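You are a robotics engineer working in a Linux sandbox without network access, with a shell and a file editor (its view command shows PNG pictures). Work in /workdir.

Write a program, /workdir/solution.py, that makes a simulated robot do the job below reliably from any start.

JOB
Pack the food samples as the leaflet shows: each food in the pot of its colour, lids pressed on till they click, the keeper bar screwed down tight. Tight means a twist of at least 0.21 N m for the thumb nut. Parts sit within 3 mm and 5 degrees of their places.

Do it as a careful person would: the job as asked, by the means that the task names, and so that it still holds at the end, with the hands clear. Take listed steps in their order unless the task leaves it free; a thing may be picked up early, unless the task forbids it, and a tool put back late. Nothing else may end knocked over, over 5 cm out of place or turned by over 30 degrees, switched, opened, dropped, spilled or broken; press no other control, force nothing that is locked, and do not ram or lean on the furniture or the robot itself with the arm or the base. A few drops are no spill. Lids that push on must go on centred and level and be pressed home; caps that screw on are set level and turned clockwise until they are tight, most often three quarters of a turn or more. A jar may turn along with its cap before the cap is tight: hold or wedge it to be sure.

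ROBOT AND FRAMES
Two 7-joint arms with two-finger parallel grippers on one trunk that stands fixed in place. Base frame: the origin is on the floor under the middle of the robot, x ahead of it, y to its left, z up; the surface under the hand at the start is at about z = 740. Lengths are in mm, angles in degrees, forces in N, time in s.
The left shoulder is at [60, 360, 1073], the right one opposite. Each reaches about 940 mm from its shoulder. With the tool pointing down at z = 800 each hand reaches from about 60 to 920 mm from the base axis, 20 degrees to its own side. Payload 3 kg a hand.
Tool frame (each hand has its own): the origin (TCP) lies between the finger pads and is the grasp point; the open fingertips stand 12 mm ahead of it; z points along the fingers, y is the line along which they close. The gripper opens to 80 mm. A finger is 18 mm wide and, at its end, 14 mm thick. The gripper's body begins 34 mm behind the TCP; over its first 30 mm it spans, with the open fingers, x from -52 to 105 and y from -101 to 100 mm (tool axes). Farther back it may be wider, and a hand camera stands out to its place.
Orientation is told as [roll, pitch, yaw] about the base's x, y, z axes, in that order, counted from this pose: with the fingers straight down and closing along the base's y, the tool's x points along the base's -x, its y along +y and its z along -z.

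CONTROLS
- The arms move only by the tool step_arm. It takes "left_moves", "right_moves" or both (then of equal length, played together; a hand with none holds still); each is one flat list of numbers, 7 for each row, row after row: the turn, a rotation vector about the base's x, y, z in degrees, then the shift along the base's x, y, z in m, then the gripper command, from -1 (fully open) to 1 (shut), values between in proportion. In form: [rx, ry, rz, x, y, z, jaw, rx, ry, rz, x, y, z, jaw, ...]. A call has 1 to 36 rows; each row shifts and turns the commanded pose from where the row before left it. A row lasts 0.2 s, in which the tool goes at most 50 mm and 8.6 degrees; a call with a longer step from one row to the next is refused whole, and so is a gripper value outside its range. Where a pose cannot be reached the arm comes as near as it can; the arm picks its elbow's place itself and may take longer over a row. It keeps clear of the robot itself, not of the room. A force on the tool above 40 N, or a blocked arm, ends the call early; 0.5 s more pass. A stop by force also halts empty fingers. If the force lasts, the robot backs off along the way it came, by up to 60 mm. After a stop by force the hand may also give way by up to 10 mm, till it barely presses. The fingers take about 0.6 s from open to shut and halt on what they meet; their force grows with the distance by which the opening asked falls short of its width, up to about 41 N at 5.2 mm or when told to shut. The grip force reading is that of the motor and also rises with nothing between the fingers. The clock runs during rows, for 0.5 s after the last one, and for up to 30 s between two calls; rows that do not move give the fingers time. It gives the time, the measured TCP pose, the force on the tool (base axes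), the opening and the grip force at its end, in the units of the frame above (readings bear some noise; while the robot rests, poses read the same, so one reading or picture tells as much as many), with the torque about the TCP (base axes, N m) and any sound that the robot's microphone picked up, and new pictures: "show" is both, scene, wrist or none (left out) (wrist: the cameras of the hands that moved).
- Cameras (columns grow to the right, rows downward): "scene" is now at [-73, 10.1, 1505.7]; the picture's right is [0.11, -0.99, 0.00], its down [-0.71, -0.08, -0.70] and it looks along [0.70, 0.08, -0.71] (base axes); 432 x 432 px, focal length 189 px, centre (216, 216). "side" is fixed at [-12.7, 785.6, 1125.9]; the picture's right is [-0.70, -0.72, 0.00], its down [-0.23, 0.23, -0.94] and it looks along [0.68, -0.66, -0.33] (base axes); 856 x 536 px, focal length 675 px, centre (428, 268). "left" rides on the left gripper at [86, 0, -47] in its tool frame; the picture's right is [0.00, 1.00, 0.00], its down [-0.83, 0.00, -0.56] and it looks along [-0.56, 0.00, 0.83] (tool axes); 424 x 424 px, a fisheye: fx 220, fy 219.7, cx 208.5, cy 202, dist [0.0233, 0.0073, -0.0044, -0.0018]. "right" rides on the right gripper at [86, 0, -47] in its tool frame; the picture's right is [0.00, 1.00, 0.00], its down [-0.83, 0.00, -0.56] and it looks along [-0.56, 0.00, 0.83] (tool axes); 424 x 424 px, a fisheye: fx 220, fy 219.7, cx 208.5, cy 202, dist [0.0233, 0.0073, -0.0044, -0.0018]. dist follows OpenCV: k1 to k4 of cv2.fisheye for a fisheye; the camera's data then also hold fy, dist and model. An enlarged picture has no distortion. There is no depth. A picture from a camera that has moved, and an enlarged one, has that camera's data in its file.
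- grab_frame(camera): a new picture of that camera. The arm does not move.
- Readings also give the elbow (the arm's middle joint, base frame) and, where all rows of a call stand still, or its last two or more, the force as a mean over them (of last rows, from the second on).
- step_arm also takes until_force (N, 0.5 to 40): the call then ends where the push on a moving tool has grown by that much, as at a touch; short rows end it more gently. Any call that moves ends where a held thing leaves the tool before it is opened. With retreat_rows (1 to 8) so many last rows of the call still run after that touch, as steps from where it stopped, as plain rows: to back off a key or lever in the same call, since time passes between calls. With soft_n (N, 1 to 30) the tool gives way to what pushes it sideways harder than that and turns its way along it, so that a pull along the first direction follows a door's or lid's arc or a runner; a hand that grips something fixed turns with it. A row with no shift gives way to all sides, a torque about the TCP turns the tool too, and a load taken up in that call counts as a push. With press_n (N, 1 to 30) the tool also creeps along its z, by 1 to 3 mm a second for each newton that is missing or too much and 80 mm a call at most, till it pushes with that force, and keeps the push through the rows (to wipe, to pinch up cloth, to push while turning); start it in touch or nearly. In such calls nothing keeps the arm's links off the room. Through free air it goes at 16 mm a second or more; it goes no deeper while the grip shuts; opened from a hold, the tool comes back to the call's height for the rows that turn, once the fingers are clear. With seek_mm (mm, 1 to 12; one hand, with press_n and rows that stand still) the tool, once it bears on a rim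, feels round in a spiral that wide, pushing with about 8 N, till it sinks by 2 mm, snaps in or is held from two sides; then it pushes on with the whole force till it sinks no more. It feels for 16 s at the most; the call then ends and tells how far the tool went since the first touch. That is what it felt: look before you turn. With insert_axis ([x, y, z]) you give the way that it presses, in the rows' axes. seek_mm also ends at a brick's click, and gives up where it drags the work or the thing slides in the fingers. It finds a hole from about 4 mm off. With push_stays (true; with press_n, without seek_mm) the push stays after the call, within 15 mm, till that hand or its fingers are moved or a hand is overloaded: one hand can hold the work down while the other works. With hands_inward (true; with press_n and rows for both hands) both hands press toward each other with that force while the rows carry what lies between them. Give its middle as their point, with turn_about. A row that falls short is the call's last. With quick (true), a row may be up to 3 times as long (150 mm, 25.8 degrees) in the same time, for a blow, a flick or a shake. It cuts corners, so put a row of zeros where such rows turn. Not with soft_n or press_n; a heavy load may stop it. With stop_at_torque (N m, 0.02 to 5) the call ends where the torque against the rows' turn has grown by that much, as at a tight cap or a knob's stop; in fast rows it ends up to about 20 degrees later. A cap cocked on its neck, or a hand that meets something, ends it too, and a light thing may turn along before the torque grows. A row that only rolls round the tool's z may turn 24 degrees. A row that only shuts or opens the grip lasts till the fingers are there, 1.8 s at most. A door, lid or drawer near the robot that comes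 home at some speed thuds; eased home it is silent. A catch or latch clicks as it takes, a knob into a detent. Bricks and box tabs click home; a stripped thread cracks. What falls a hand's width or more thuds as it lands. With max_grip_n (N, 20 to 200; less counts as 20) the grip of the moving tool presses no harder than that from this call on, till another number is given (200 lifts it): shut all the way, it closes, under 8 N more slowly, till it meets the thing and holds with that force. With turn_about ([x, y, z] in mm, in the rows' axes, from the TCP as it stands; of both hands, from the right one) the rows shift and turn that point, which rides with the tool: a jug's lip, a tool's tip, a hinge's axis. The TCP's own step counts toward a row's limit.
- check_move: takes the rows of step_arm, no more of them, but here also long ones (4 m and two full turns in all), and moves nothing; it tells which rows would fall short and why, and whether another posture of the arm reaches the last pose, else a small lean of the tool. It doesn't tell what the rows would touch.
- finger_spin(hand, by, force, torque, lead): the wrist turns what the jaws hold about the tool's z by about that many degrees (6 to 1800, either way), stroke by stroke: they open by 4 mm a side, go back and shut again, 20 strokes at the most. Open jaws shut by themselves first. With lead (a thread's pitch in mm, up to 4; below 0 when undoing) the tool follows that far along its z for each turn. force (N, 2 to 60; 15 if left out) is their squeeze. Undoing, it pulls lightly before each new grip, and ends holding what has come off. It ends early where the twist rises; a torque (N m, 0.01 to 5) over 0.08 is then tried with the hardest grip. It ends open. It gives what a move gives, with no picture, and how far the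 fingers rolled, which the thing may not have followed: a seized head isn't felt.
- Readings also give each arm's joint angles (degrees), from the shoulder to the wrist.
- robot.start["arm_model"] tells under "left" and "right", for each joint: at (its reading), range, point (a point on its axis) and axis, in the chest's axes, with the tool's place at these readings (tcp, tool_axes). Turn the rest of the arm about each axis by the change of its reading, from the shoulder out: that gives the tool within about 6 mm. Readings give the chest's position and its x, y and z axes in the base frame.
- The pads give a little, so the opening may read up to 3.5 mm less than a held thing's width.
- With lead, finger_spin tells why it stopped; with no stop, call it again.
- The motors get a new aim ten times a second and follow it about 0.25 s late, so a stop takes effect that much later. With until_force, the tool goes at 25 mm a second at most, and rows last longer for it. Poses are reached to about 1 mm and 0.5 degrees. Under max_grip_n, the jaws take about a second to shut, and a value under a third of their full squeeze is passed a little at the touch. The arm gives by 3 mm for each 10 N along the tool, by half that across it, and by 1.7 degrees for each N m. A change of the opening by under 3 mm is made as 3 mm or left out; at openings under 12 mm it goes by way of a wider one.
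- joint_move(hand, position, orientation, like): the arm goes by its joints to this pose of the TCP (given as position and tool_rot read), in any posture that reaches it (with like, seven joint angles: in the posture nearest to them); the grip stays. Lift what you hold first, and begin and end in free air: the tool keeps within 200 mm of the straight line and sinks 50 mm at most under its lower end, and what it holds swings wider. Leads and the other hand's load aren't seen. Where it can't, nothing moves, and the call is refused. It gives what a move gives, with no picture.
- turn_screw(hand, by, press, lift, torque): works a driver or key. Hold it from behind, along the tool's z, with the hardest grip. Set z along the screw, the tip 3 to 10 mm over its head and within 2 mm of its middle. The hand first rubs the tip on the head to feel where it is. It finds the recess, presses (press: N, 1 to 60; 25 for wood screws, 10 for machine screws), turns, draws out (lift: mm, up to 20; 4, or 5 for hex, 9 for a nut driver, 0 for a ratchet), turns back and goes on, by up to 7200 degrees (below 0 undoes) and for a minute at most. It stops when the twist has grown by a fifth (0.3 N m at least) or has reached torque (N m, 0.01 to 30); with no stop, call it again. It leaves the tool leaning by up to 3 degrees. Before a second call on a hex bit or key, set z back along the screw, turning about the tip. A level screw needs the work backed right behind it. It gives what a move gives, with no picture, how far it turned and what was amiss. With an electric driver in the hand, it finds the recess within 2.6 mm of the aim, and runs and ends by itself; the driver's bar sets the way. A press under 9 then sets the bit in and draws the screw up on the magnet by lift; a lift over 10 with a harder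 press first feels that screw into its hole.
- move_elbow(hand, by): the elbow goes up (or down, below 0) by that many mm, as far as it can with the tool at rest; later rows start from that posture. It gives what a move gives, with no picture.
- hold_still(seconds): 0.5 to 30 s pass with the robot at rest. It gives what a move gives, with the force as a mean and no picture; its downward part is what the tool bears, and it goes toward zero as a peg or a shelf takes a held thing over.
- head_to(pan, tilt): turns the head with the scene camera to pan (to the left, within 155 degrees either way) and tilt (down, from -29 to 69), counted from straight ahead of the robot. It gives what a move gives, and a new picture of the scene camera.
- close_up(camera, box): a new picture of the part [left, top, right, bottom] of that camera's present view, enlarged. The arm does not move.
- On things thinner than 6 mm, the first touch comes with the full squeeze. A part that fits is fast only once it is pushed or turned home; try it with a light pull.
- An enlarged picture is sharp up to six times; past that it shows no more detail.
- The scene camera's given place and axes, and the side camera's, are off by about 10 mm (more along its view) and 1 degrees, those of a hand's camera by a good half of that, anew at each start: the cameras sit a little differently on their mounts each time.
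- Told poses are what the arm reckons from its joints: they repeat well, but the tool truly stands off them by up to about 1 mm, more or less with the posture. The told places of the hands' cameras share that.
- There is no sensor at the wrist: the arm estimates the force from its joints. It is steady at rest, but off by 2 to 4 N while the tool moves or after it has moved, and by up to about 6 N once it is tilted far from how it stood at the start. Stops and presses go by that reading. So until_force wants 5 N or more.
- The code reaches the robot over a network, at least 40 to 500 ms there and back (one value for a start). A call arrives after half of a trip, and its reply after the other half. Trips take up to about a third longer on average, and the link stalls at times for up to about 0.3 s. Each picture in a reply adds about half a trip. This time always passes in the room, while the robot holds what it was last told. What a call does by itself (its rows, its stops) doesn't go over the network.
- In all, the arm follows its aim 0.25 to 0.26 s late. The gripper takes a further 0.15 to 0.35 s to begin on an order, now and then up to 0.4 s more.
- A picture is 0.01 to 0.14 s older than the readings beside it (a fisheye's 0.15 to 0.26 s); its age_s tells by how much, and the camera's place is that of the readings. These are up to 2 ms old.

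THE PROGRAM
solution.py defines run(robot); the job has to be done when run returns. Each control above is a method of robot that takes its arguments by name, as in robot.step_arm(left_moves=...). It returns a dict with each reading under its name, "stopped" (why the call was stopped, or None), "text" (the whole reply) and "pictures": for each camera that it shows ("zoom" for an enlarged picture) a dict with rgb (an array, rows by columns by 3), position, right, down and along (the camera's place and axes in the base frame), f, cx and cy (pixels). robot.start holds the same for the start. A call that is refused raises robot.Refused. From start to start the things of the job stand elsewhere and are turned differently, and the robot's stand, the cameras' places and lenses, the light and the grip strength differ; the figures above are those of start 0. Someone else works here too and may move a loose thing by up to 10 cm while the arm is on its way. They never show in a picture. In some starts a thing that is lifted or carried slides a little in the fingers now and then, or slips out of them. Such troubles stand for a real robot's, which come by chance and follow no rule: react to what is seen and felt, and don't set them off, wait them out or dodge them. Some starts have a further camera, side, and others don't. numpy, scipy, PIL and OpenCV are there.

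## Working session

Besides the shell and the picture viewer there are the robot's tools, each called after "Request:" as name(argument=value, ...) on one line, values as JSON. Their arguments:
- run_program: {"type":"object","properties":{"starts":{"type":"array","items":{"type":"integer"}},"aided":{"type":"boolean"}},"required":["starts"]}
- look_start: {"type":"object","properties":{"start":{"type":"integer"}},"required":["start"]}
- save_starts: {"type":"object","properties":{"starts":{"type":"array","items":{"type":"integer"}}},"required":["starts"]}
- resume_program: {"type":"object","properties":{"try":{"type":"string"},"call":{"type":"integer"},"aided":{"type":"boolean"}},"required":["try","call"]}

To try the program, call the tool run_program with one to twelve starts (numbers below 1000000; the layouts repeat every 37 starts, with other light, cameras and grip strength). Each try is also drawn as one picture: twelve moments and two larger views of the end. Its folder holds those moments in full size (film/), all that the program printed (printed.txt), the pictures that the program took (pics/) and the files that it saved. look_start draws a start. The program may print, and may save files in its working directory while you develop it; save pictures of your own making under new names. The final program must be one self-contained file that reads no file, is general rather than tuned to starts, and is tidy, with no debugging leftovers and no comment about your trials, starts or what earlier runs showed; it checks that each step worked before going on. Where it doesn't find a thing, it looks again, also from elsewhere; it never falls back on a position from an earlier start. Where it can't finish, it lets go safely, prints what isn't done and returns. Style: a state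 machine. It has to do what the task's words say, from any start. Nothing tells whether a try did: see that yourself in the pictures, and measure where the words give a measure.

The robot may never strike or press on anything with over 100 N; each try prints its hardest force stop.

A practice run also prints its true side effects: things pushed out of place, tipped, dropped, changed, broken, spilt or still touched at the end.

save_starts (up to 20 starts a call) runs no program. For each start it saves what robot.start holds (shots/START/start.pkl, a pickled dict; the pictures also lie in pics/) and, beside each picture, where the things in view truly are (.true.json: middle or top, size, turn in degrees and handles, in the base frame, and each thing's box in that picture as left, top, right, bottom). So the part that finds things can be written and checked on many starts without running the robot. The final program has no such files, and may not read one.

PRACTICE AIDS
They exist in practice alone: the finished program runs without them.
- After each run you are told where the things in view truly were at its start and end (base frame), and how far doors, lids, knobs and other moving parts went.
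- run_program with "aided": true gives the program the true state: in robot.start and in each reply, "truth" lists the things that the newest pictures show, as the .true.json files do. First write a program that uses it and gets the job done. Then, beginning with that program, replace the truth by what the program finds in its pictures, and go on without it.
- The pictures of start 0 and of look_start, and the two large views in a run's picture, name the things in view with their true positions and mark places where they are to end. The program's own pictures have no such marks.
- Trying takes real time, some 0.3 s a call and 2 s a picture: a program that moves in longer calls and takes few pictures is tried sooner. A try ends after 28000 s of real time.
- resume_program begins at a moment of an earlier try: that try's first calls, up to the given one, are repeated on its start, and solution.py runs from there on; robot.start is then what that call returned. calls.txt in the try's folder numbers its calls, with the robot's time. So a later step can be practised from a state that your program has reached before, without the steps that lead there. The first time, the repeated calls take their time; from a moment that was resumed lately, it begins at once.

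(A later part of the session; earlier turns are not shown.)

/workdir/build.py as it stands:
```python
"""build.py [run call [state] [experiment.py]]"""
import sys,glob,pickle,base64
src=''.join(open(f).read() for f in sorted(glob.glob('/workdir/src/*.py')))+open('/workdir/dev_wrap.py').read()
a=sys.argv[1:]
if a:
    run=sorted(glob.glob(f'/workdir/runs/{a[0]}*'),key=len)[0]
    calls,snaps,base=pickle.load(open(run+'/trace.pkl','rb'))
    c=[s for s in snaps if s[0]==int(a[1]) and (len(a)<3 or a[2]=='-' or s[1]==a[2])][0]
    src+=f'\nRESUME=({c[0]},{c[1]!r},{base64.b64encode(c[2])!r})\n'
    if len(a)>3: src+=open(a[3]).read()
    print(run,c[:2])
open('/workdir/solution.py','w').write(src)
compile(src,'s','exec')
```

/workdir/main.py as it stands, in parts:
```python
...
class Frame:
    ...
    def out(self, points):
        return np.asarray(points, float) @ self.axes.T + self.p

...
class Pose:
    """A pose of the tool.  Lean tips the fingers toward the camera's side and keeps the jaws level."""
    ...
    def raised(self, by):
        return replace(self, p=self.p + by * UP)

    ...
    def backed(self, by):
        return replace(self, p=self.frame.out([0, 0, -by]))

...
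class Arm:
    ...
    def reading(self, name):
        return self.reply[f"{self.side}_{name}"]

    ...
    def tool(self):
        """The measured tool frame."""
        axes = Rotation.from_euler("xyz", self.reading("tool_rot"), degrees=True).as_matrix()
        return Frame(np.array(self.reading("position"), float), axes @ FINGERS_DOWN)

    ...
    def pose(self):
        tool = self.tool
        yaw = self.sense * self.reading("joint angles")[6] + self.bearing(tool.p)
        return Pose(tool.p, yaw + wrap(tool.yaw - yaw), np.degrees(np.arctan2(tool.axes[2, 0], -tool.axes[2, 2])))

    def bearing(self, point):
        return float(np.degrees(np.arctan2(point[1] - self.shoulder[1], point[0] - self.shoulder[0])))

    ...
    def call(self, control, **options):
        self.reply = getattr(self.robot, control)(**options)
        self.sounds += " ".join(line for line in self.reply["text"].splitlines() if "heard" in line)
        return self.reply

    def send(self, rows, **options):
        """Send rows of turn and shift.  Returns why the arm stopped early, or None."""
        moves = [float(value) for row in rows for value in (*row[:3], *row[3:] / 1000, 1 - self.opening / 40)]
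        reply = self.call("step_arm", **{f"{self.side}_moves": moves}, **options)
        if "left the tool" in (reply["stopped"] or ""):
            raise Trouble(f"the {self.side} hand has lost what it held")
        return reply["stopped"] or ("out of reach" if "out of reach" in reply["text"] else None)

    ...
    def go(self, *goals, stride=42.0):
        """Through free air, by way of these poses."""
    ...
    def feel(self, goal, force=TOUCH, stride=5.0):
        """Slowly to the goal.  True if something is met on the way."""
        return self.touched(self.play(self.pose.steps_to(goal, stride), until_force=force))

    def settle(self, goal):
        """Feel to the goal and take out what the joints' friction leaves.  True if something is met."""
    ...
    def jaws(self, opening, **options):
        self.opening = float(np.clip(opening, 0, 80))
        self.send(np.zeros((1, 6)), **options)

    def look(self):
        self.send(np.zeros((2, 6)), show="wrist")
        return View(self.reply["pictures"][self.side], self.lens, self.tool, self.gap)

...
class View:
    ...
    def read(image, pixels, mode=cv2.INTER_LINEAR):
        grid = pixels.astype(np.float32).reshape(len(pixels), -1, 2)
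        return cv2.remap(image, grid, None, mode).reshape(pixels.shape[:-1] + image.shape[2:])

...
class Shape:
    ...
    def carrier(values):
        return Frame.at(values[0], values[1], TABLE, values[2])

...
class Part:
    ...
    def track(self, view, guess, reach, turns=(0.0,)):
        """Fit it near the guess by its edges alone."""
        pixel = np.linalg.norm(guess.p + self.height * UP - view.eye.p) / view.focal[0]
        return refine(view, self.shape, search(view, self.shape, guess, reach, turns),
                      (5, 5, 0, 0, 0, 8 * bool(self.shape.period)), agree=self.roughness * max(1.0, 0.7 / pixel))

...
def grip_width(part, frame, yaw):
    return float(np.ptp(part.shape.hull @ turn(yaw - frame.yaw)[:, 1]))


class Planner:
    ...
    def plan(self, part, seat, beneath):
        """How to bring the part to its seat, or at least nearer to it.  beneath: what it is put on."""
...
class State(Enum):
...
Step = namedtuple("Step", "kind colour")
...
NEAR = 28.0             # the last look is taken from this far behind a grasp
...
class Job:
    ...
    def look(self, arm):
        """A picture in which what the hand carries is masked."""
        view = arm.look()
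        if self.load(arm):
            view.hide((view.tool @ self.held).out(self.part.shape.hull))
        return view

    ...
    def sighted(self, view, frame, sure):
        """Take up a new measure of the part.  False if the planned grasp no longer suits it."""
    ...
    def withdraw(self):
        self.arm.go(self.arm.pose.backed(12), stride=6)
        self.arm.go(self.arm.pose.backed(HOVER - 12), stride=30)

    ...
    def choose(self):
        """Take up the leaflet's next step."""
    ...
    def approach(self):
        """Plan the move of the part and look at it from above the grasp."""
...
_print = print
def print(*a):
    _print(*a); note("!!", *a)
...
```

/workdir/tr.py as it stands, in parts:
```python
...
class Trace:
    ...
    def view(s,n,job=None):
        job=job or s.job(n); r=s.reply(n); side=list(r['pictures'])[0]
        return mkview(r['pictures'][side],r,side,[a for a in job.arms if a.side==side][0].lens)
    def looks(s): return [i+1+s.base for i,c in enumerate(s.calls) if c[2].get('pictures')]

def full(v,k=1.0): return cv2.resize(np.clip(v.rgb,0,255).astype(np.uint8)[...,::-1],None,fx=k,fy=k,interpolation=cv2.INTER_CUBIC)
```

```bash
cd /workdir && grep -h "in hand" runs/025*/log.txt | python3 -c "
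import sys,re,numpy as np
R=[[float(x) for x in re.findall(r'-?\d+\.?\d*',l)] for l in sys.stdin]
print(len(R))
for r in R:
    if np.linalg.norm(r[1:4])>1.5 or r[4]>2.5 or r[6]<0.8*r[5]: print(r)
" | head -50; for s in 4 6 7 17; do echo $s; grep -h " spin \| free \|\] held [0-9-]" runs/025_start$s/log.txt | cut -c1-420; done
```

```text
227
[267.0, -1.49, 0.19, 2.53, 0.0, 0.97, 1.0, 32.0, 22.1]
[229.0, 3.63, 0.8, -1.89, 0.0, 0.69, 0.59, 34.0, 27.4]
[270.0, 0.52, 0.1, -0.42, 7.0, 0.83, 0.66, 29.0, 18.9]
[290.0, -0.42, 0.15, 0.66, 7.0, 1.0, 1.0, 33.0, 21.1]
[203.0, 3.2, 1.15, -2.04, 0.0, 0.71, 0.68, 34.0, 27.3]
[223.0, 2.13, 0.3, -0.79, 0.0, 0.88, 0.88, 33.0, 26.9]
[263.0, 1.97, -0.09, -0.56, 0.0, 0.97, 1.0, 32.0, 21.9]
[452.0, 1.47, -0.08, -0.74, 0.67, 0.72, 0.66, 83.0, 56.1]
[72.0, -0.67, 0.33, 4.94, 0.45, 0.93, 0.89, 76.0, 48.6]
[208.0, 1.31, -0.85, -0.48, 0.0, 0.69, 0.61, 33.0, 27.4]
[228.0, 4.08, 0.18, -1.71, 0.0, 0.82, 0.73, 33.0, 27.0]
[248.0, 8.08, 1.28, -2.49, 0.0, 0.78, 0.73, 30.0, 16.3]
[269.0, 1.55, 0.21, -0.68, 0.0, 0.77, 0.73, 30.0, 20.9]
[94.0, 0.96, 0.18, -1.36, 1.03, 0.65, 0.93, 74.0, 49.2]
[213.0, 4.39, 0.21, -2.83, 0.0, 0.71, 0.73, 33.0, 27.2]
[234.0, -2.34, 0.77, 1.34, 0.0, 0.82, 0.7, 33.0, 26.8]
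[254.0, 4.93, -0.68, -2.35, 7.0, 0.93, 0.77, 30.0, 18.8]
[314.0, 1.39, 0.47, -0.4, 0.51, 0.68, 0.82, 82.0, 55.6]
[197.0, 1.01, -0.45, -1.02, 0.57, 0.87, 0.9, 73.0, 49.1]
[240.0, 1.33, 1.1, -0.81, 0.0, 0.74, 0.76, 34.0, 27.8]
[259.0, -2.04, -0.64, 5.2, 0.0, 0.88, 0.76, 37.0, 26.8]
[280.0, 3.09, 0.72, -2.11, 0.0, 0.85, 0.83, 29.0, 17.1]
[300.0, 3.53, 0.51, -2.35, 0.0, 0.87, 0.88, 32.0, 21.0]
[401.0, 1.76, 0.06, -0.75, 0.71, 0.75, 0.73, 83.0, 56.4]
[432.0, -1.26, -0.05, 1.04, 0.37, 0.76, 0.66, 83.0, 56.6]
[460.0, -1.66, -0.15, 0.75, 4.88, 0.81, 0.69, 83.0, 56.2]
[232.0, 3.62, 0.01, -2.26, 0.0, 0.74, 0.85, 33.0, 27.5]
[252.0, 1.45, -0.01, -1.17, 0.0, 0.94, 0.84, 32.0, 26.9]
[290.0, 1.84, 0.07, -0.92, 0.0, 0.9, 0.84, 31.0, 20.8]
[500.0, -0.06, -0.5, 3.23, 0.06, 1.0, 1.0, 79.0, 53.8]
[527.0, -1.6, -0.04, 0.46, 0.89, 0.98, 0.94, 51.0, 29.4]
[95.0, 0.65, -0.4, -1.38, 0.81, 0.99, 0.84, 74.0, 48.8]
[231.0, 2.93, -0.34, -2.58, 0.0, 0.76, 0.88, 33.0, 27.5]
[251.0, 1.48, -0.02, -0.91, 0.0, 0.82, 0.94, 32.0, 26.8]
[271.0, 2.35, 0.66, -1.12, 0.0, 0.87, 0.8, 30.0, 19.3]
[292.0, 3.38, 0.33, -2.27, 0.0, 0.86, 0.93, 30.0, 20.2]
[546.0, -0.38, -0.66, 3.8, 0.0, 1.0, 0.98, 92.0, 53.6]
[208.0, 0.17, 0.32, 2.2, 0.0, 0.83, 0.7, 37.0, 28.1]
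[228.0, 3.04, 0.95, -1.66, 0.0, 0.91, 0.76, 33.0, 27.1]
[268.0, 0.2, -0.45, 0.38, 7.0, 1.0, 1.0, 32.0, 20.9]
[208.0, -8.86, -0.99, 11.35, 0.0, 0.72, 0.68, 44.0, 27.7]
[226.0, -3.62, -0.29, 0.99, 0.0, 0.64, 0.52, 33.0, 26.6]
[245.0, 2.6, -0.35, -1.47, 0.0, 0.93, 0.71, 31.0, 20.9]
[265.0, 3.77, 0.64, -1.96, 0.0, 0.97, 1.0, 30.0, 21.1]
4
   [535] spin 720.00 5 [664.2 -43.5 827.6] 45.40
   [536] spin 720.00 5 [663.9 -43.7 825.8] 45.80
   [537] spin 638.00 6 [662.5 -43.4 823.6] 44.80
   [557] free -0.04 -0.09 -0.07 0.02 -0.03 -0.08 -0.12 0.00 -0.05 -0.09 -0.10 -0.09 0.03 -0.04 -0.04 -0.05 
   [596] held 0.01 0.02 -0.04 -0.06 -0.10 -0.10 0.00 -0.04 0.07 0.07 0.16 -0.01 0.00 0.22 0.14 0.08 0.09 0.16 0.23 0.12 0.09 0.23 0.16 0.17 0.15 0.21 0.26 0.29 0.27 0.29 0.27 0.12 0.27 0.38 0.22 0.27 0.17 0.36 heard: pop, pop, pop, pop, pop
6
   [581] spin 720.00 6 [576.8  43.1 827.6] 44.80
   [582] spin 720.00 6 [576.8  43.  825.2] 44.80
   [583] spin 638.00 10 [577.3  42.9 822.4] 44.80
   [602] free 0.23 0.29 0.28 0.15 0.17 0.17 0.08 0.12 0.17 0.19 0.15 0.21 0.17 0.18 0.14 0.16 
   [645] held 0.17 0.17 0.30 0.33 0.21 0.25 0.29 0.17 0.13 0.12 0.12 0.08 0.08 0.15 0.12 0.19 0.24 0.28 0.30 0.41 0.31 0.24 0.33 0.33 0.42 0.41 0.32 0.40 0.38 0.43 0.29 0.22 0.31 0.41 0.46 0.47 0.34 0.49 0.51 0.53 0.47 0.48 heard: pop, pop, pop, pop, pop
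7
   [508] spin 551.00 8 [593.3 112.  826.9] 45.50
   [509] spin 720.00 7 [593.5 111.9 823.5] 45.50
   [510] spin 720.00 6 [592.5 111.6 821.3] 46.00
   [511] spin 75.00 3 [593.  111.2 820.8] 44.90
   [530] free 0.07 0.05 -0.02 0.01 0.09 0.13 0.04 0.19 0.26 0.39 0.36 0.26 -0.07 0.16 0.04 -0.03 
   [578] held 0.02 0.09 0.08 0.04 0.04 0.04 -0.06 0.15 -0.04 -0.17 0.06 0.02 0.04 0.11 0.09 0.22 0.19 0.06 0.16 0.08 0.11 0.13 0.06 0.19 0.17 0.16 0.05 0.01 -0.08 0.11 0.12 0.04 0.11 0.33 0.35 0.24 0.29 0.26 0.11 0.27 0.17 0.26 0.33 0.35 0.28 0.41 0.49 heard: pop, pop, pop, pop, pop, pop
17
   [586] spin 720.00 5 [614.5 135.8 826.3] 44.80
   [587] spin 720.00 5 [614.1 135.3 823.8] 44.80
   [588] spin 378.00 8 [613.6 135.8 821.8] 44.80
   [589] spin 300.00 4 [613.3 136.  821.4] 44.80
   [609] free 0.19 0.23 0.09 0.15 0.16 0.18 0.19 0.28 0.20 0.23 0.19 0.16 0.13 0.12 0.11 0.20 
   [615] held 0.24 0.16 0.34 0.35 0.30 heard: pop
```

```bash
cd /workdir && python3 - <<'EOF'
from tr import *
import re
for s in (2,4,6,7,9,10,11,13,16,17):
    L=open(f'runs/025_start{s}/log.txt').read().splitlines()
    F=[]
    for i,l in enumerate(L):
        if ' press ' in l and 'snap' in l or (' down ' in l and 'snap' in L[i-1]):
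            prev=[x for x in L[i-3:i] if ' press ' in x or ' down ' in x]
            F.append(float(re.findall(r'-?\d+\.?\d*',prev[-1])[-1]) if prev else -1)
    main._print(s,'force before snap',F)
for s in (4,6,7,17):
    T=Trace(f'025_start{s}')
    for i,c in enumerate(T.calls):
        h=[l for l in c[2]['text'].splitlines() if 'heard' in l]
        if c[0]=='finger_spin' or (h and 'pop' in h[0]) or (h and i>len(T.calls)-12):
            side=c[1].get('hand','left' if 'left_moves' in c[1] else 'right'); r=c[2]
            main._print(s,i+1,c[0],side,r['time'],r.get('fingers rolled'),r.get('strokes'),r['stopped'],h,r[side+'_wrist_force'],r[side+'_joint angles'][6],[l for l in r['text'].splitlines()[24:] if not l.startswith(('fingers','strokes','stopped','heard','head'))])
EOF
```

```text
2 force before snap [14.0, 16.3, 17.4, 11.3, 15.8, 13.8]
4 force before snap [14.4, 12.8, 16.3, 10.7, 9.7, 11.4]
6 force before snap [21.1, 19.6, 13.3, 17.6, 10.4, 21.2]
7 force before snap [18.5, 14.9, 16.1, 13.6, 11.8, 17.0]
9 force before snap [13.1, 16.6]
10 force before snap [16.8, 13.1, 15.7, 18.2, 20.8, 17.2]
11 force before snap [18.8, 12.0, 16.8, 13.8, 14.7, 16.8]
13 force before snap [15.5, 19.4, 18.1, 14.8]
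16 force before snap [15.4, 16.3, 17.2, 9.5, 18.2, 16.4]
17 force before snap [15.9, 11.3, 10.9, 11.8, 13.5, 17.1]
4 535 finger_spin left 1030.8 720.0 5 None [] [-3.4, -1.6, -2.3] -166.2 []
4 536 finger_spin left 1088.4 720.0 5 None [] [-1.3, -0.1, -3.5] -166.9 []
4 537 finger_spin left 1153.8 638.0 6 the twist at the wrist rose to the torque asked for [] [0.1, -1.0, -4.0] -45.6 []
4 596 step_arm left 1211.3 None None None ['heard: pop, pop, pop, pop, pop'] [-9.0, -1.2, 0.5] -67.5 []
4 597 step_arm left 1213.2 None None None ['heard: snap, snap, snap'] [-1.0, 0.7, -1.8] -67.3 []
4 598 step_arm left 1214.5 None None None ['heard: snap, snap'] [-0.4, 0.9, -3.2] -67.9 []
6 581 finger_spin right 1330.8 720.0 6 None [] [-0.9, -0.2, -0.1] 2.0 []
6 582 finger_spin right 1391.2 720.0 6 None [] [-1.0, -0.6, 1.5] 5.8 []
6 583 finger_spin right 1468.7 638.0 10 the twist at the wrist rose to the torque asked for [] [-1.8, -0.3, 0.5] 51.0 []
6 645 step_arm right 1546.7 None None None ['heard: pop, pop, pop, pop, pop'] [-1.9, -2.8, 2.0] 4.6 []
6 646 step_arm right 1548.1 None None None ['heard: snap, snap, snap, snap, snap'] [0.5, -0.8, 0.6] 5.1 []
7 508 finger_spin right 1012.1 551.0 8 None [] [-0.3, 1.2, -0.3] 7.4 []
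7 509 finger_spin right 1081.1 720.0 7 None [] [-1.0, 2.2, 0.5] 8.7 []
7 510 finger_spin right 1141.8 720.0 6 None [] [0.7, 0.7, 0.3] 9.4 []
7 511 finger_spin right 1159.5 75.0 3 the twist at the wrist rose to the torque asked for [] [0.3, 3.5, -0.5] 91.1 []
7 578 step_arm right 1233.2 None None None ['heard: pop, pop, pop, pop, pop, pop'] [2.0, 0.3, -0.2] 17.9 []
7 579 step_arm right 1234.5 None None None ['heard: snap, snap, snap, snap'] [-2.0, 1.8, 0.0] 18.6 []
7 580 step_arm right 1235.9 None None None ['heard: snap, snap'] [-1.6, 2.4, -0.3] 18.5 []
17 586 finger_spin left 1197.6 720.0 5 None [] [2.5, 0.6, 1.2] -173.5 []
17 587 finger_spin left 1256.6 720.0 5 None [] [2.1, 0.9, 0.9] -173.7 []
17 588 finger_spin left 1318.3 378.0 8 None [] [1.1, 0.8, -0.6] -136.3 []
17 589 finger_spin left 1358.0 300.0 4 the twist at the wrist rose to the torque asked for [] [1.2, -0.4, 0.2] -83.3 []
17 615 step_arm left 1389.6 None None None ['heard: pop'] [1.7, 0.7, 1.7] 23.1 []
17 616 step_arm left 1390.8 None None None ['heard: snap'] [2.6, 0.1, 0.3] 23.1 []
```

```bash
cd /workdir && python3 - <<'EOF'
from tr import *
ims=[]
for s,n0,k in ((14,47,2),(15,91,2),(6,115,1),(11,102,1)):
    T=Trace(f'025_start{s}')
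    for n in [n for n in T.looks() if n>n0][:k]:
        im=full(T.view(n)); cv2.putText(im,f'{s}:{n}',(5,20),0,.6,(0,255,255),2); ims.append(im)
cv2.imwrite('v.png',np.vstack([np.hstack(ims[:3]),np.hstack(ims[3:6])]))
EOF
```

```text
(no output)
```

View /workdir/v.png

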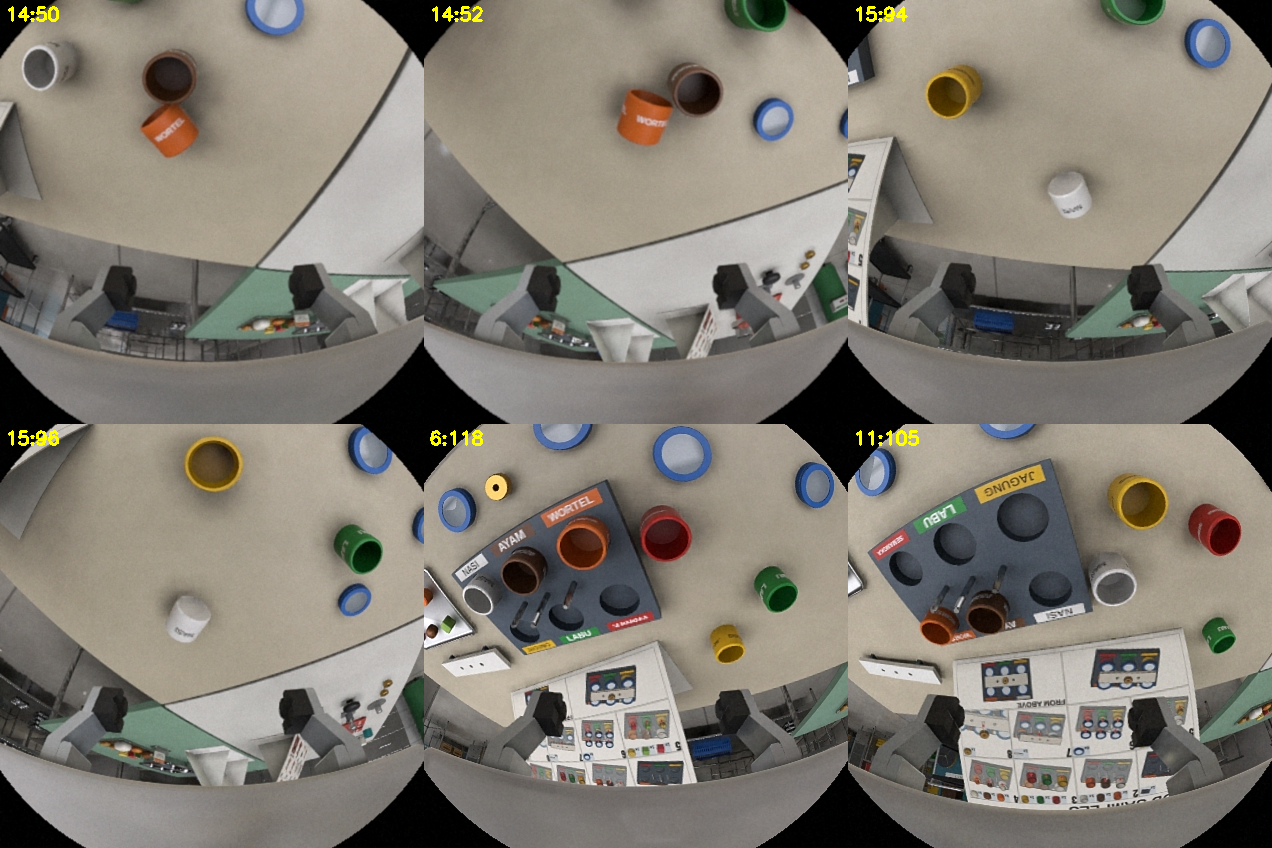

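```bash
cd /workdir && python3 - <<'EOF'
from tr import *
for s in (4,6,7,17):
    T=Trace(f'025_start{s}')
    i0=max(i for i,c in enumerate(T.calls) if c[0]=='finger_spin'); side=T.calls[i0][1]['hand']
    for i in range(i0,len(T.calls)):
        if 'max_grip_n' in T.calls[i][1]:
            main._print(s,[(T.calls[j][2][side+'_torque'][2],T.calls[j][2][side+'_tool_rot'][2],T.calls[j][2][side+'_finger_gap']) for j in (i-2,i-1,i,i+1)])
# does the reading change between two calls at rest?
d=[]
for s in (4,6,7,17):
    T=Trace(f'025_start{s}')
    for a,b in zip(T.calls,T.calls[1:]):
        for side in ('left','right'):
            m=b[1].get(side+'_moves')
            if m and not np.any(np.array(m).reshape(-1,7)[:,:6]): d.append((abs(a[2][side+'_finger_gap']-b[2][side+'_finger_gap'])>2,b[2][side+'_torque'][2]-a[2][side+'_torque'][2]))
d=np.array(d); main._print(len(d),d[d[:,0]==0,1].std(),d[d[:,0]==1,1].std())
EOF
```

```text
4 [(-0.04, 5.5, 44.8), (-0.05, 2.4, 44.8), (0.02, 2.4, 28.5), (0.01, -0.4, 28.5)]
4 [(0.17, -107.9, 28.5), (0.36, -111.2, 28.8), (-0.04, -111.1, 43.5), (-0.02, -111.6, 43.5)]
6 [(0.14, 167.1, 44.8), (0.16, 164.0, 44.8), (0.22, 164.0, 28.6), (0.17, 161.0, 28.6)]
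6 [(0.47, 41.6, 28.6), (0.48, 38.6, 28.6), (0.08, 38.1, 43.6), (0.1, 38.1, 43.6)]
7 [(0.04, 170.5, 44.9), (-0.03, 167.2, 44.9), (-0.02, 167.2, 29.4), (0.02, 164.6, 29.4)]
7 [(0.41, 30.0, 28.8), (0.49, 27.0, 28.8), (-0.02, 26.3, 43.7), (-0.03, 26.3, 43.7)]
17 [(0.11, 17.0, 44.8), (0.2, 13.9, 44.8), (0.18, 14.0, 29.2), (0.24, 11.3, 29.2)]
17 [(0.35, 2.6, 29.2), (0.3, -0.9, 29.2), (0.25, -1.0, 44.4), (0.15, -1.0, 44.4)]
701 0.024649230204243727 0.0740030694878855
```

```bash
cd /workdir && cat > x4.py <<'EOF'
def experiment(j,s):
    a=j.arm; out=[]; total=0
    for by in (720,720,720,720):
        r=a.call("finger_spin",hand=a.side,by=by,force=20,torque=0.08,lead=1.25); total+=r['fingers rolled']
        if r['stopped']: break
    print(total)
    a.opening=44; p=a.pose; y=a.bearing(p.p)+a.roll_range[1]-15; a.go(Pose(p.p,y,0)); a.settle(Pose(np.array([*j.bench.carrier.p[:2],p.p[2]]),y-6,0))
    for k in range(14):
        a.sounds=''; a.jaws(0,max_grip_n=200); g=a.gap; t0=a.reading('torque')[2]
        a.send([np.array([0,0,-3.,0,0,-3/288.])]*4); t1=a.reading('torque')[2]; y1=a.tool.yaw
        a.send(np.zeros((1,6))); t2=a.reading('torque')[2]
        a.jaws(40); t3=a.reading('torque')[2]; y3=a.tool.yaw; a.send(np.zeros((1,6))); t4=a.reading('torque')[2]
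        out.append('%d: g%.1f %.2f|%.2f %.2f|%.2f %.2f =%.2f s%.1f %s'%(12*k+12,g,t0,t1,t2,t3,t4,(t1+t2-t3-t4)/2,y1-y3,a.sounds))
    print('\n'.join(out))
EOF
grep -n "TIGHTEN" runs/024_start5/log.txt; python3 build.py 024_start5 56 TIGHTEN x4.py
```

```text
17:[56] TIGHTEN  t=119
/workdir/runs/024_start5 (56, 'TIGHTEN')
```

Request:
resume_program(try="runs/024_start5", call=56)

```text
start 5: the program ran to its end; ended at 407 s after 78 calls; force stops 0; side effects: none; picture: runs/026_start5/film.png
truly, at the start (base frame, mm): sample carrier middle [733.0, 21.0, 782.0], turned 0.0 degrees; white sample pot middle [728.0, 260.0, 762.0], turned -21.0 degrees; rice ball middle [536.0, -298.0, 756.0], turned -86.0 degrees; brown sample pot middle [814.0, 390.0, 762.0], turned -160.0 degrees; chicken bite middle [617.0, -239.0, 755.0], turned -72.0 degrees; orange sample pot middle [759.0, 559.0, 762.0], turned -67.0 degrees; carrot round middle [562.0, -156.0, 755.0], turned -100.0 degrees; yellow sample pot middle [827.0, 238.0, 762.0], turned -169.0 degrees; small corn round middle [549.0, -227.0, 754.0], turned -93.0 degrees; green sample pot middle [866.0, 506.0, 762.0], turned 30.0 degrees; chayote cube middle [630.0, -169.0, 755.0], turned -79.0 degrees; red sample pot middle [641.0, 264.0, 762.0], turned -88.0 degrees; watermelon cube middle [604.0, -310.0, 755.0], turned -65.0 degrees; keeper bar middle [771.0, -221.0, 757.0], turned -108.0 degrees; pot lid middle [660.0, 348.0, 747.0], turned -22.0 degrees; pot lid middle [511.0, 417.0, 747.0], turned -79.0 degrees
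truly, at the end (base frame, mm): sample carrier middle [764.0, 105.0, 782.0], turned 3.0 degrees; white sample pot middle [728.0, 260.0, 762.0], turned -21.0 degrees; rice ball middle [536.0, -298.0, 756.0], turned -86.0 degrees; brown sample pot middle [814.0, 390.0, 762.0], turned -160.0 degrees; chicken bite middle [617.0, -239.0, 755.0], turned -72.0 degrees; orange sample pot middle [759.0, 559.0, 762.0], turned -67.0 degrees; carrot round middle [562.0, -156.0, 755.0], turned -100.0 degrees; yellow sample pot middle [827.0, 238.0, 762.0], turned -169.0 degrees; small corn round middle [549.0, -227.0, 754.0], turned -93.0 degrees; green sample pot middle [866.0, 506.0, 762.0], turned 30.0 degrees; chayote cube middle [630.0, -169.0, 755.0], turned -79.0 degrees; red sample pot middle [641.0, 264.0, 762.0], turned -88.0 degrees; watermelon cube middle [604.0, -310.0, 755.0], turned -65.0 degrees; keeper bar middle [771.0, -221.0, 757.0], turned -108.0 degrees; pot lid middle [660.0, 348.0, 747.0], turned -22.0 degrees; pot lid middle [511.0, 417.0, 747.0], turned -79.0 degrees
2162.0
12: g29.1 0.16|0.11 0.10|0.06 0.07 =0.04 s0.0 
24: g28.8 0.06|0.39 0.37|0.16 0.16 =0.22 s0.5 
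36: g28.6 0.17|0.68 0.65|0.18 0.18 =0.49 s1.1 
48: g29.1 0.18|0.31 0.28|0.10 0.10 =0.20 s0.5 
60: g29.1 0.10|0.61 0.58|0.12 0.13 =0.47 s1.1 
72: g28.6 0.17|0.50 0.50|0.16 0.15 =0.34 s0.5 
84: g29.4 0.14|0.24 0.19|0.16 0.15 =0.06 s0.0 
96: g28.8 0.14|0.61 0.55|0.07 0.07 =0.51 s0.8 
108: g29.1 0.08|0.31 0.29|0.01 0.02 =0.28 s0.5 
120: g29.4 0.02|0.60 0.62|0.18 0.18 =0.43 s1.1 
132: g28.6 0.21|0.54 0.52|0.11 0.11 =0.42 s1.0 
144: g29.4 0.12|0.14 0.11|0.06 0.06 =0.07 s0.0 
156: g28.8 0.05|0.58 0.56|0.08 0.07 =0.49 s1.1 
168: g29.1 0.08|0.30 0.34|0.06 0.06 =0.26 s0.6
```

```bash
cd /workdir && cat > x4.py <<'EOF'
def experiment(j,s):
    a=j.arm; out=[]; total=0
    for by in (720,720,600):
        r=a.call("finger_spin",hand=a.side,by=by,force=20,torque=0.08,lead=1.25); total+=r['fingers rolled']
        if r['stopped']: break
    print(total)
    a.opening=44; p=a.pose; y=a.bearing(p.p)+a.roll_range[1]-15; a.go(Pose(p.p,y,0)); a.settle(Pose(np.array([*j.bench.carrier.p[:2],p.p[2]]),y-6,0))
    for k in range(10):
        a.sounds=''; a.jaws(0,max_grip_n=200); g=a.gap; t0=a.reading('torque')[2]; y0=a.pose.yaw
        st=a.send([np.array([0,0,-1.,0,0,-1/288.])]*30,stop_at_torque=0.33); t1=a.reading('torque')[2]; y1=a.tool.yaw; total+=y0-a.pose.yaw
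        a.send(np.zeros((1,6))); t2=a.reading('torque')[2]
        a.jaws(40); t3=a.reading('torque')[2]; y3=a.tool.yaw; a.send(np.zeros((1,6))); t4=a.reading('torque')[2]
        out.append('%d: g%.1f %.2f|%.2f %.2f|%.2f %.2f =%.2f s%.1f %s %s'%(total,g,t0,t1,t2,t3,t4,(t1+t2-t3-t4)/2,y1-y3,a.sounds,(st or '')[:90]))
    print('\n'.join(out))
EOF
python3 build.py 024_start5 56 TIGHTEN x4.py
```

```text
/workdir/runs/024_start5 (56, 'TIGHTEN')
```

Request:
resume_program(try="runs/024_start5", call=56)

```text
start 5: the program ran to its end; ended at 386 s after 56 calls; force stops 0; side effects: none; picture: runs/027_start5/film.png
truly, at the start (base frame, mm): sample carrier middle [733.0, 21.0, 782.0], turned 0.0 degrees; white sample pot middle [728.0, 260.0, 762.0], turned -21.0 degrees; rice ball middle [536.0, -298.0, 756.0], turned -86.0 degrees; brown sample pot middle [814.0, 390.0, 762.0], turned -160.0 degrees; chicken bite middle [617.0, -239.0, 755.0], turned -72.0 degrees; orange sample pot middle [759.0, 559.0, 762.0], turned -67.0 degrees; carrot round middle [562.0, -156.0, 755.0], turned -100.0 degrees; yellow sample pot middle [827.0, 238.0, 762.0], turned -169.0 degrees; small corn round middle [549.0, -227.0, 754.0], turned -93.0 degrees; green sample pot middle [866.0, 506.0, 762.0], turned 30.0 degrees; chayote cube middle [630.0, -169.0, 755.0], turned -79.0 degrees; red sample pot middle [641.0, 264.0, 762.0], turned -88.0 degrees; watermelon cube middle [604.0, -310.0, 755.0], turned -65.0 degrees; keeper bar middle [771.0, -221.0, 757.0], turned -108.0 degrees; pot lid middle [660.0, 348.0, 747.0], turned -22.0 degrees; pot lid middle [511.0, 417.0, 747.0], turned -79.0 degrees
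truly, at the end (base frame, mm): sample carrier middle [764.0, 105.0, 782.0], turned 3.0 degrees; white sample pot middle [728.0, 260.0, 762.0], turned -21.0 degrees; rice ball middle [536.0, -298.0, 756.0], turned -86.0 degrees; brown sample pot middle [814.0, 390.0, 762.0], turned -160.0 degrees; chicken bite middle [617.0, -239.0, 755.0], turned -72.0 degrees; orange sample pot middle [759.0, 559.0, 762.0], turned -67.0 degrees; carrot round middle [562.0, -156.0, 755.0], turned -100.0 degrees; yellow sample pot middle [827.0, 238.0, 762.0], turned -169.0 degrees; small corn round middle [549.0, -227.0, 754.0], turned -93.0 degrees; green sample pot middle [866.0, 506.0, 762.0], turned 30.0 degrees; chayote cube middle [630.0, -169.0, 755.0], turned -79.0 degrees; red sample pot middle [641.0, 264.0, 762.0], turned -88.0 degrees; watermelon cube middle [604.0, -310.0, 755.0], turned -65.0 degrees; keeper bar middle [771.0, -221.0, 757.0], turned -108.0 degrees; pot lid middle [660.0, 348.0, 747.0], turned -22.0 degrees; pot lid middle [511.0, 417.0, 747.0], turned -79.0 degrees
2040.0
2069: g28.6 0.05|0.19 0.17|0.17 0.18 =0.00 s0.0  
2099: g28.6 0.16|0.16 0.14|0.15 0.15 =0.00 s0.0  
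2130: g28.6 0.14|0.20 0.20|0.23 0.23 =-0.03 s0.0  
2159: g28.6 0.23|0.21 0.21|0.21 0.20 =0.00 s0.0  
2182: g28.6 0.20|0.23 0.21|0.24 0.24 =-0.02 s0.0  stopped in row 24 (left hand): the torque grew by the amount asked; the commanded pose is 
2189: g28.6 0.23|0.21 0.20|0.20 0.19 =0.01 s0.0  stopped in row 8 (left hand): the torque grew by the amount asked; the commanded pose is n
2189: g28.6 0.19|-0.01 0.02|0.16 0.17 =-0.16 s-0.1  stopped in row 3 (left hand): the torque grew by the amount asked; the commanded pose is n
2190: g28.6 0.17|0.12 0.13|0.13 0.13 =-0.01 s-0.1  stopped in row 3 (left hand): the torque grew by the amount asked; the commanded pose is n
2190: g28.6 0.13|0.08 0.08|0.10 0.10 =-0.02 s-0.0  stopped in row 3 (left hand): the torque grew by the amount asked; the commanded pose is n
2190: g28.6 0.11|0.09 0.08|0.11 0.11 =-0.03 s0.0  stopped in row 3 (left hand): the torque grew by the amount asked; the commanded pose is n
```

```bash
cd /workdir && cat > x5.py <<'EOF'
def experiment(j,s):
    for colour in ('red','green','yellow'):
        j.todo=[Step('food',colour)]; j.choose()
        while j.approach() is not State.GRASP: pass
        a=j.arm; part=j.part
        a.feel(j.plan.pick.backed(NEAR)); v=a.look(); fit=part.track(v,part.frame,4); j.sighted(v,fit.frame,True)
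        a.feel(j.plan.pick); w=grip_width(part,part.frame,j.plan.pick.yaw); out=[]
        for d in (2,1,0.5,0,-0.5,-1,-1.5,-2,-2.5,-1,0):
            a.jaws(w+5,max_grip_n=200 ); a.jaws(w+d); g,f=a.gap,a.reading('grasp_force'); a.send(np.zeros((10,6)))
            out.append('%.1f: %.1f %.1f/%.1f'%(w+d,a.gap,f,a.reading('grasp_force')))
        print(part.name,' | '.join(out))
        a.jaws(w+5); a.jaws(w-1); a.go(a.pose.raised(12),stride=6); a.go(a.pose.raised(40)); a.call('hold_still',seconds=10); print(a.gap,a.reading('grasp_force'))
        v=a.look(); a.go(j.plan.pick.raised(10)); a.feel(j.plan.pick); a.jaws(w+12); j.withdraw()
EOF
grep -n -B1 "plan watermelon" runs/025_start16/log.txt | cut -c1-80; python3 build.py 025_start16 236 CHOOSE x5.py
```

```text
198-[236] APPROACH  t=429
199:   [236] plan watermelon right 1.22 <[ 498. -334.  766.] y27 l0> <[530. -19.
/workdir/runs/025_start16 (236, 'CHOOSE')
```

Request:
resume_program(try="runs/025_start16", call=236)

```text
start 16: the program ran to its end; ended at 577 s after 81 calls; force stops 0; side effects: keep food4 is still touched; picture: runs/028_start16/film.png
truly, at the start (base frame, mm): sample carrier middle [596.0, 48.0, 782.0], turned -105.0 degrees; white sample pot middle [746.0, 303.0, 762.0], turned -140.0 degrees; rice ball middle [429.0, -325.0, 756.0], turned -84.0 degrees; brown sample pot middle [642.0, 254.0, 762.0], turned 62.0 degrees; chicken bite middle [508.0, -263.0, 755.0], turned -70.0 degrees; orange sample pot middle [604.0, 515.0, 762.0], turned -95.0 degrees; carrot round middle [449.0, -182.0, 755.0], turned -98.0 degrees; yellow sample pot middle [823.0, 427.0, 762.0], turned 144.0 degrees; small corn round middle [439.0, -253.0, 754.0], turned -91.0 degrees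; green sample pot middle [733.0, 454.0, 762.0], turned -12.0 degrees; chayote cube middle [518.0, -191.0, 755.0], turned -77.0 degrees; red sample pot middle [639.0, 392.0, 762.0], turned 179.0 degrees; watermelon cube middle [499.0, -334.0, 755.0], turned -63.0 degrees; keeper bar middle [661.0, -231.0, 757.0], turned -95.0 degrees; pot lid middle [382.0, 435.0, 747.0], turned -32.0 degrees; pot lid middle [478.0, 497.0, 747.0], turned -2.0 degrees
truly, at the end (base frame, mm): sample carrier middle [596.0, 48.0, 782.0], turned -105.0 degrees; white sample pot middle [663.0, 115.0, 769.0], turned -125.0 degrees; rice ball middle [662.0, 113.0, 763.0], turned -69.0 degrees; brown sample pot middle [641.0, 36.0, 769.0], turned 57.0 degrees; chicken bite middle [640.0, 34.0, 762.0], turned -118.0 degrees; orange sample pot middle [619.0, -43.0, 769.0], turned -97.0 degrees; carrot round middle [619.0, -43.0, 762.0], turned -103.0 degrees; yellow sample pot middle [572.0, 139.0, 769.0], turned 128.0 degrees; small corn round middle [439.0, -253.0, 754.0], turned -91.0 degrees; green sample pot middle [551.0, 60.0, 769.0], turned -37.0 degrees; chayote cube middle [519.0, -191.0, 755.0], turned -77.0 degrees; red sample pot middle [531.0, -20.0, 769.0], turned 174.0 degrees; watermelon cube middle [499.0, -334.0, 755.0], turned -62.0 degrees; keeper bar middle [661.0, -231.0, 757.0], turned -95.0 degrees; pot lid middle [382.0, 435.0, 747.0], turned -32.0 degrees; pot lid middle [478.0, 497.0, 747.0], turned -2.0 degrees
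watermelon 25.3: 24.7 0.1/0.1 | 24.3: 24.7 0.1/0.0 | 23.8: 23.9 1.0/0.6 | 23.3: 23.6 2.4/1.9 | 22.8: 23.2 3.2/3.0 | 22.3: 22.8 3.1/3.7 | 21.8: 22.8 3.8/3.9 | 21.3: 22.4 7.1/6.7 | 20.8: 22.4 7.5/8.0 | 22.3: 23.2 2.9/4.1 | 23.3: 23.6 1.8/1.5
23.2 2.6
ecent call last):
  File "solution.py", line 1738, in run
    globals().get("experiment", lambda j, s: j.run(s))(job, State[RESUME[1]])
    ~~~~~~~~~~~~~~~~~~~~~~~~~~~~~~~~~~~~~~~~~~~~~~~~~~^^^^^^^^^^^^^^^^^^^^^^^
  File "solution.py", line 1755, in experiment
    a.jaws(w+5,max_grip_n=200 ); a.jaws(w+d); g,f=a.gap,a.reading('grasp_force'); a.send(np.zeros((10,6)))
                                 ~~~~~~^^^^^
  File "solution.py", line 263, in jaws
    self.send(np.zeros((1, 6)), **options)
    ~~~~~~~~~^^^^^^^^^^^^^^^^^^^^^^^^^^^^^
  File "solution.py", line 216, in send
    raise Trouble(f"the {self.side} hand has lost what it held")
<run_path>.Trouble: the left hand has lost what it held
```

```bash
cd /workdir && for r in 018 019 020 021; do echo "== $r"; cut -c1-700 runs/${r}_start5/printed.txt | head -14; done; cat > x4.py <<'EOF'
def experiment(j,s):
    a=j.arm; out=[]; total=0
    for by in (720,720,660):
        r=a.call("finger_spin",hand=a.side,by=by,force=20,torque=0.08,lead=1.25); total+=r['fingers rolled']
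        if r['stopped']: break
    a.opening=44; p=a.pose; y=a.bearing(p.p)+a.roll_range[1]-15; a.go(Pose(p.p,y,0)); a.settle(Pose(np.array([*j.bench.carrier.p[:2],p.p[2]]),y-6,0))
    y0=a.pose.yaw
    def step(d):
        a.send([np.array([0,0,-d,0,0,-d/288.])]); out.append('%.0f:%.2f'%(total+y0-a.pose.yaw,a.reading('torque')[2])); return a.reading('torque')[2]
    for lim in (0.25,0.45):
        base=a.reading('torque')[2]; out.append('\nopen %.2f'%base); a.jaws(0,max_grip_n=200)
        for k in range(60):
            if step(2.)>base+lim: break
        t=a.reading('torque')[2]; a.jaws(40); out.append('=%.2f\nback'%(t-a.reading('torque')[2])); out.append('open %.2f'%a.reading('torque')[2]); a.jaws(0)
        for k in range(22): step(-2.)
        t=a.reading('torque')[2]; a.jaws(40); out.append('=%.2f'%(t-a.reading('torque')[2]))
    print(' '.join(out))
EOF
python3 build.py 024_start5 56 TIGHTEN x4.py
```

```text
== 018
free -47.4:0.05 -45.5:0.09 -43.2:0.09 -44.2:0.06 -45.3:0.04 -46.2:0.04 -47.3:0.06 -48.2:0.04 -49.3:0.08
28.6 [-0.12, -0.35, 0.03]
grip -49.6:0.30 -49.9:0.13 -50.3:0.34 -50.6:0.22 -51.0:0.19 -51.4:0.18 -51.7:0.13 -52.1:0.32 -52.5:0.19 -53.4:0.27 -53.5:0.00 -53.8:0.27 -54.1:0.17 -54.5:0.31 -54.9:0.19 -57.1:0.29 -59.1:0.05 -61.0:0.17 -63.2:0.06 -65.0:0.28 -67.2:0.10 -69.0:0.31 -70.8:0.28 -72.9:0.08 -75.0:0.11 -77.0:0.16 -79.1:0.26 -80.9:0.11 -83.0:0.29 heard: pop, pop, pop, pop, pop 28.6 [732.   21.8 822.4] [0.8, -1.6, 1.0]
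[-0.12, -0.14, 0.03]
== 019
[] [{'name': 'pot lid', 'centre': [651.0, 67.0, 790.0], 'size': [57.0, 57.0, 13.0], 'yaw': -20.0, 'tilt': 1, 'foot_top_z': [782.0, 797.0]}] [{'name': 'keeper bar', 'centre': [731.0, 21.0, 801.0], 'size': [220.0, 54.0, 10.0], 'yaw': -180.0, 'tilt': 0, 'foot_top_z': [796.0, 806.0]}]
147/[]:0.18 [0.13, -0.05, -0.04] 
144/[]:0.18 [-0.04, 0.08, -0.03] 
140/[]:0.25 [0.25, -0.07, 0.11] 
138/[]:0.30 [0.24, 0.11, -0.04] 
135/[]:0.08 [-0.09, 0.24, 0.04] 
132/[]:0.26 [-0.1, 0.26, 0.22] 
129/[]:0.18 [-0.08, 0.27, 0.07] 
126/[]:0.27 [0.21, -0.08, 0.09] 
122/[]:0.07 [0.08, 0.31, 0.08] 
120/[]:0.27 [0.09, 0.2, 0.24] 
117/[]:0.15 [0.24, -0.11, 0.34] 
113/[]:0.24 [0.02, 0.01, 0.26] 
111/[]:0.21 [0.1, -0.05, -0.17] 
== 020
600.0 None [732.3  21.  822.8]
44 0.13~0.04 F[ 0 -1  0]   | 40 0.10~0.02 F[0 0 1]   | 28 -0.01~0.04 F[ 0 -1  1]   | 16 0.05~0.06 F[-2  0  1]   | 4 0.07~0.02 F[0 0 0]   | -8 0.11~0.02 F[0 0 1]   | -20 0.10~0.05 F[0 0 0]   | -32 0.10~0.05 F[0 0 1]   | -43 0.17~0.03 F[0 0 1]   | -55 0.14~0.07 F[-1  0  1]   | -59 0.21~0.07 F[0 0 1]   | -64 0.21~0.07 F[0 1 1]   | -67 0.16~0.07 F[0 0 1]   | -71 0.26~0.04 F[-1  0  0]   | -75 0.28~0.08 F[ 0 -1 -1]   | -79 0.15~0.05 F[-2  0  1]   | -83 0.23~0.04 F[ 0 -1  0]   | -87 0.19~0.08 F[-1 -1  1]   | -91 0.20~0.07 F[ 1 -1  0]   | -95 0.25~0.06 F[0 1 0]   | -99 0.25~0.05 F[-1  0  1]   | -103 0.24~0.03 F[0 1 1]   | -108 0.25~0.07 F[0 0 1]   | -111 0.26~0.07 F[-1 -1  0]   | -115 0.29~0.06 F[0 
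== 021
start ['sample carrier', 'white sample pot', 'rice ball', 'brown sample pot', 'chicken bite', 'orange sample pot', 'yellow sample pot', 'green sample pot', 'red sample pot', 'keeper bar', 'pot lid', 'pot lid', 'pot lid', 'pot lid', 'pot lid', 'pot lid']
600.0 None [731.9  21.1 823. ] ['sample carrier', 'white sample pot', 'rice ball', 'brown sample pot', 'chicken bite', 'orange sample pot', 'yellow sample pot', 'green sample pot', 'red sample pot', 'keeper bar', 'pot lid', 'pot lid', 'pot lid', 'pot lid', 'pot lid', 'pot lid']
0.12 64.0 3 the twist at the wrist rose to the torque asked for [731.8  21.3 822.7] -181.70418850098108 ['sample carrier', 'white sample pot', 'rice ball', 'brown sample pot', 'chicken bite', 'orange sample pot', 'yellow sample pot', 'green sample pot', 'red sample pot', 'keeper bar', 'pot lid', 'pot lid', 'pot lid', 'pot lid', 'pot lid', 'pot lid'] 
0.17 36.0 2 the twist at the wrist rose to the torque asked for [732.1  21.4 822.3] -218.89424071466797 ['sample carrier', 'white sample pot', 'rice ball', 'brown sample pot', 'chicken bite', 'orange sample pot', 'yellow sample pot', 'green sample pot', 'red sample pot', 'keeper bar', 'pot lid', 'pot lid', 'pot lid', 'pot lid', 'pot lid', 'pot lid'] 
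0.22 2.0 2 the twist at the wrist rose to the torque asked for [731.9  21.5 822.2] -44.894764230236106 ['sample carrier', 'white sample pot', 'rice ball', 'brown sample pot', 'chicken bite', 'orange sample pot', 'yellow sample pot', 'green sample pot', 'red sample pot', 'keeper bar', 'pot lid', 'pot lid', 'pot lid', 'pot lid', 'pot lid', 'pot lid'] 
0.26 1.0 2 the twist at the wrist rose to the torque asked for [732.   21.8 822.2] -56.19842926667431 ['sample carrier', 'white sample pot', 'rice ball', 'brown sample pot', 'chicken bite', 'orange sample pot', 'yellow sample pot', 'green sample pot', 'red sample pot', 'keeper bar', 'pot lid', 'pot lid', 'pot lid', 'pot lid', 'pot lid', 'pot lid'] 
0.3 2.0 2 the twist at the wrist rose to the torque asked for [732.   21.8 822.2] -67.19860378054867 ['sample carrier', 'white sample pot', 'rice ball', 'brown sample pot', 'chicken bite', 'orange sample pot', 'yellow sample pot', 'green sample pot', 'red sample pot', 'keeper bar', 'pot lid', 'pot lid', 'pot lid', 'pot lid', 'pot lid', 'pot lid'] 
0.34 1.0 2 the twist at the wrist rose to the torque asked for [732.1  22.  822.1] -71.99877829867614 ['sample carrier', 'white sample pot', 'rice ball', 'brown sample pot', 'chicken bite', 'orange sample pot', 'yellow sample pot', 'green sample pot', 'red sample pot', 'keeper bar', 'pot lid', 'pot lid', 'pot lid', 'pot lid', 'pot lid', 'pot lid'] 
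0.38 16.0 2 it has come off its thread and is still held [732.1  22.1 822.2] -89.0989528205252 ['sample carrier', 'white sample pot', 'rice ball', 'brown sample pot', 'chicken bite', 'orange sample pot', 'yellow sample pot', 'green sample pot', 'red sample pot', 'keeper bar', 'pot lid', 'pot lid', 'pot lid', 'pot lid', 'pot lid', 'pot lid'] heard: pop, pop, pop
/workdir/runs/024_start5 (56, 'TIGHTEN')
```

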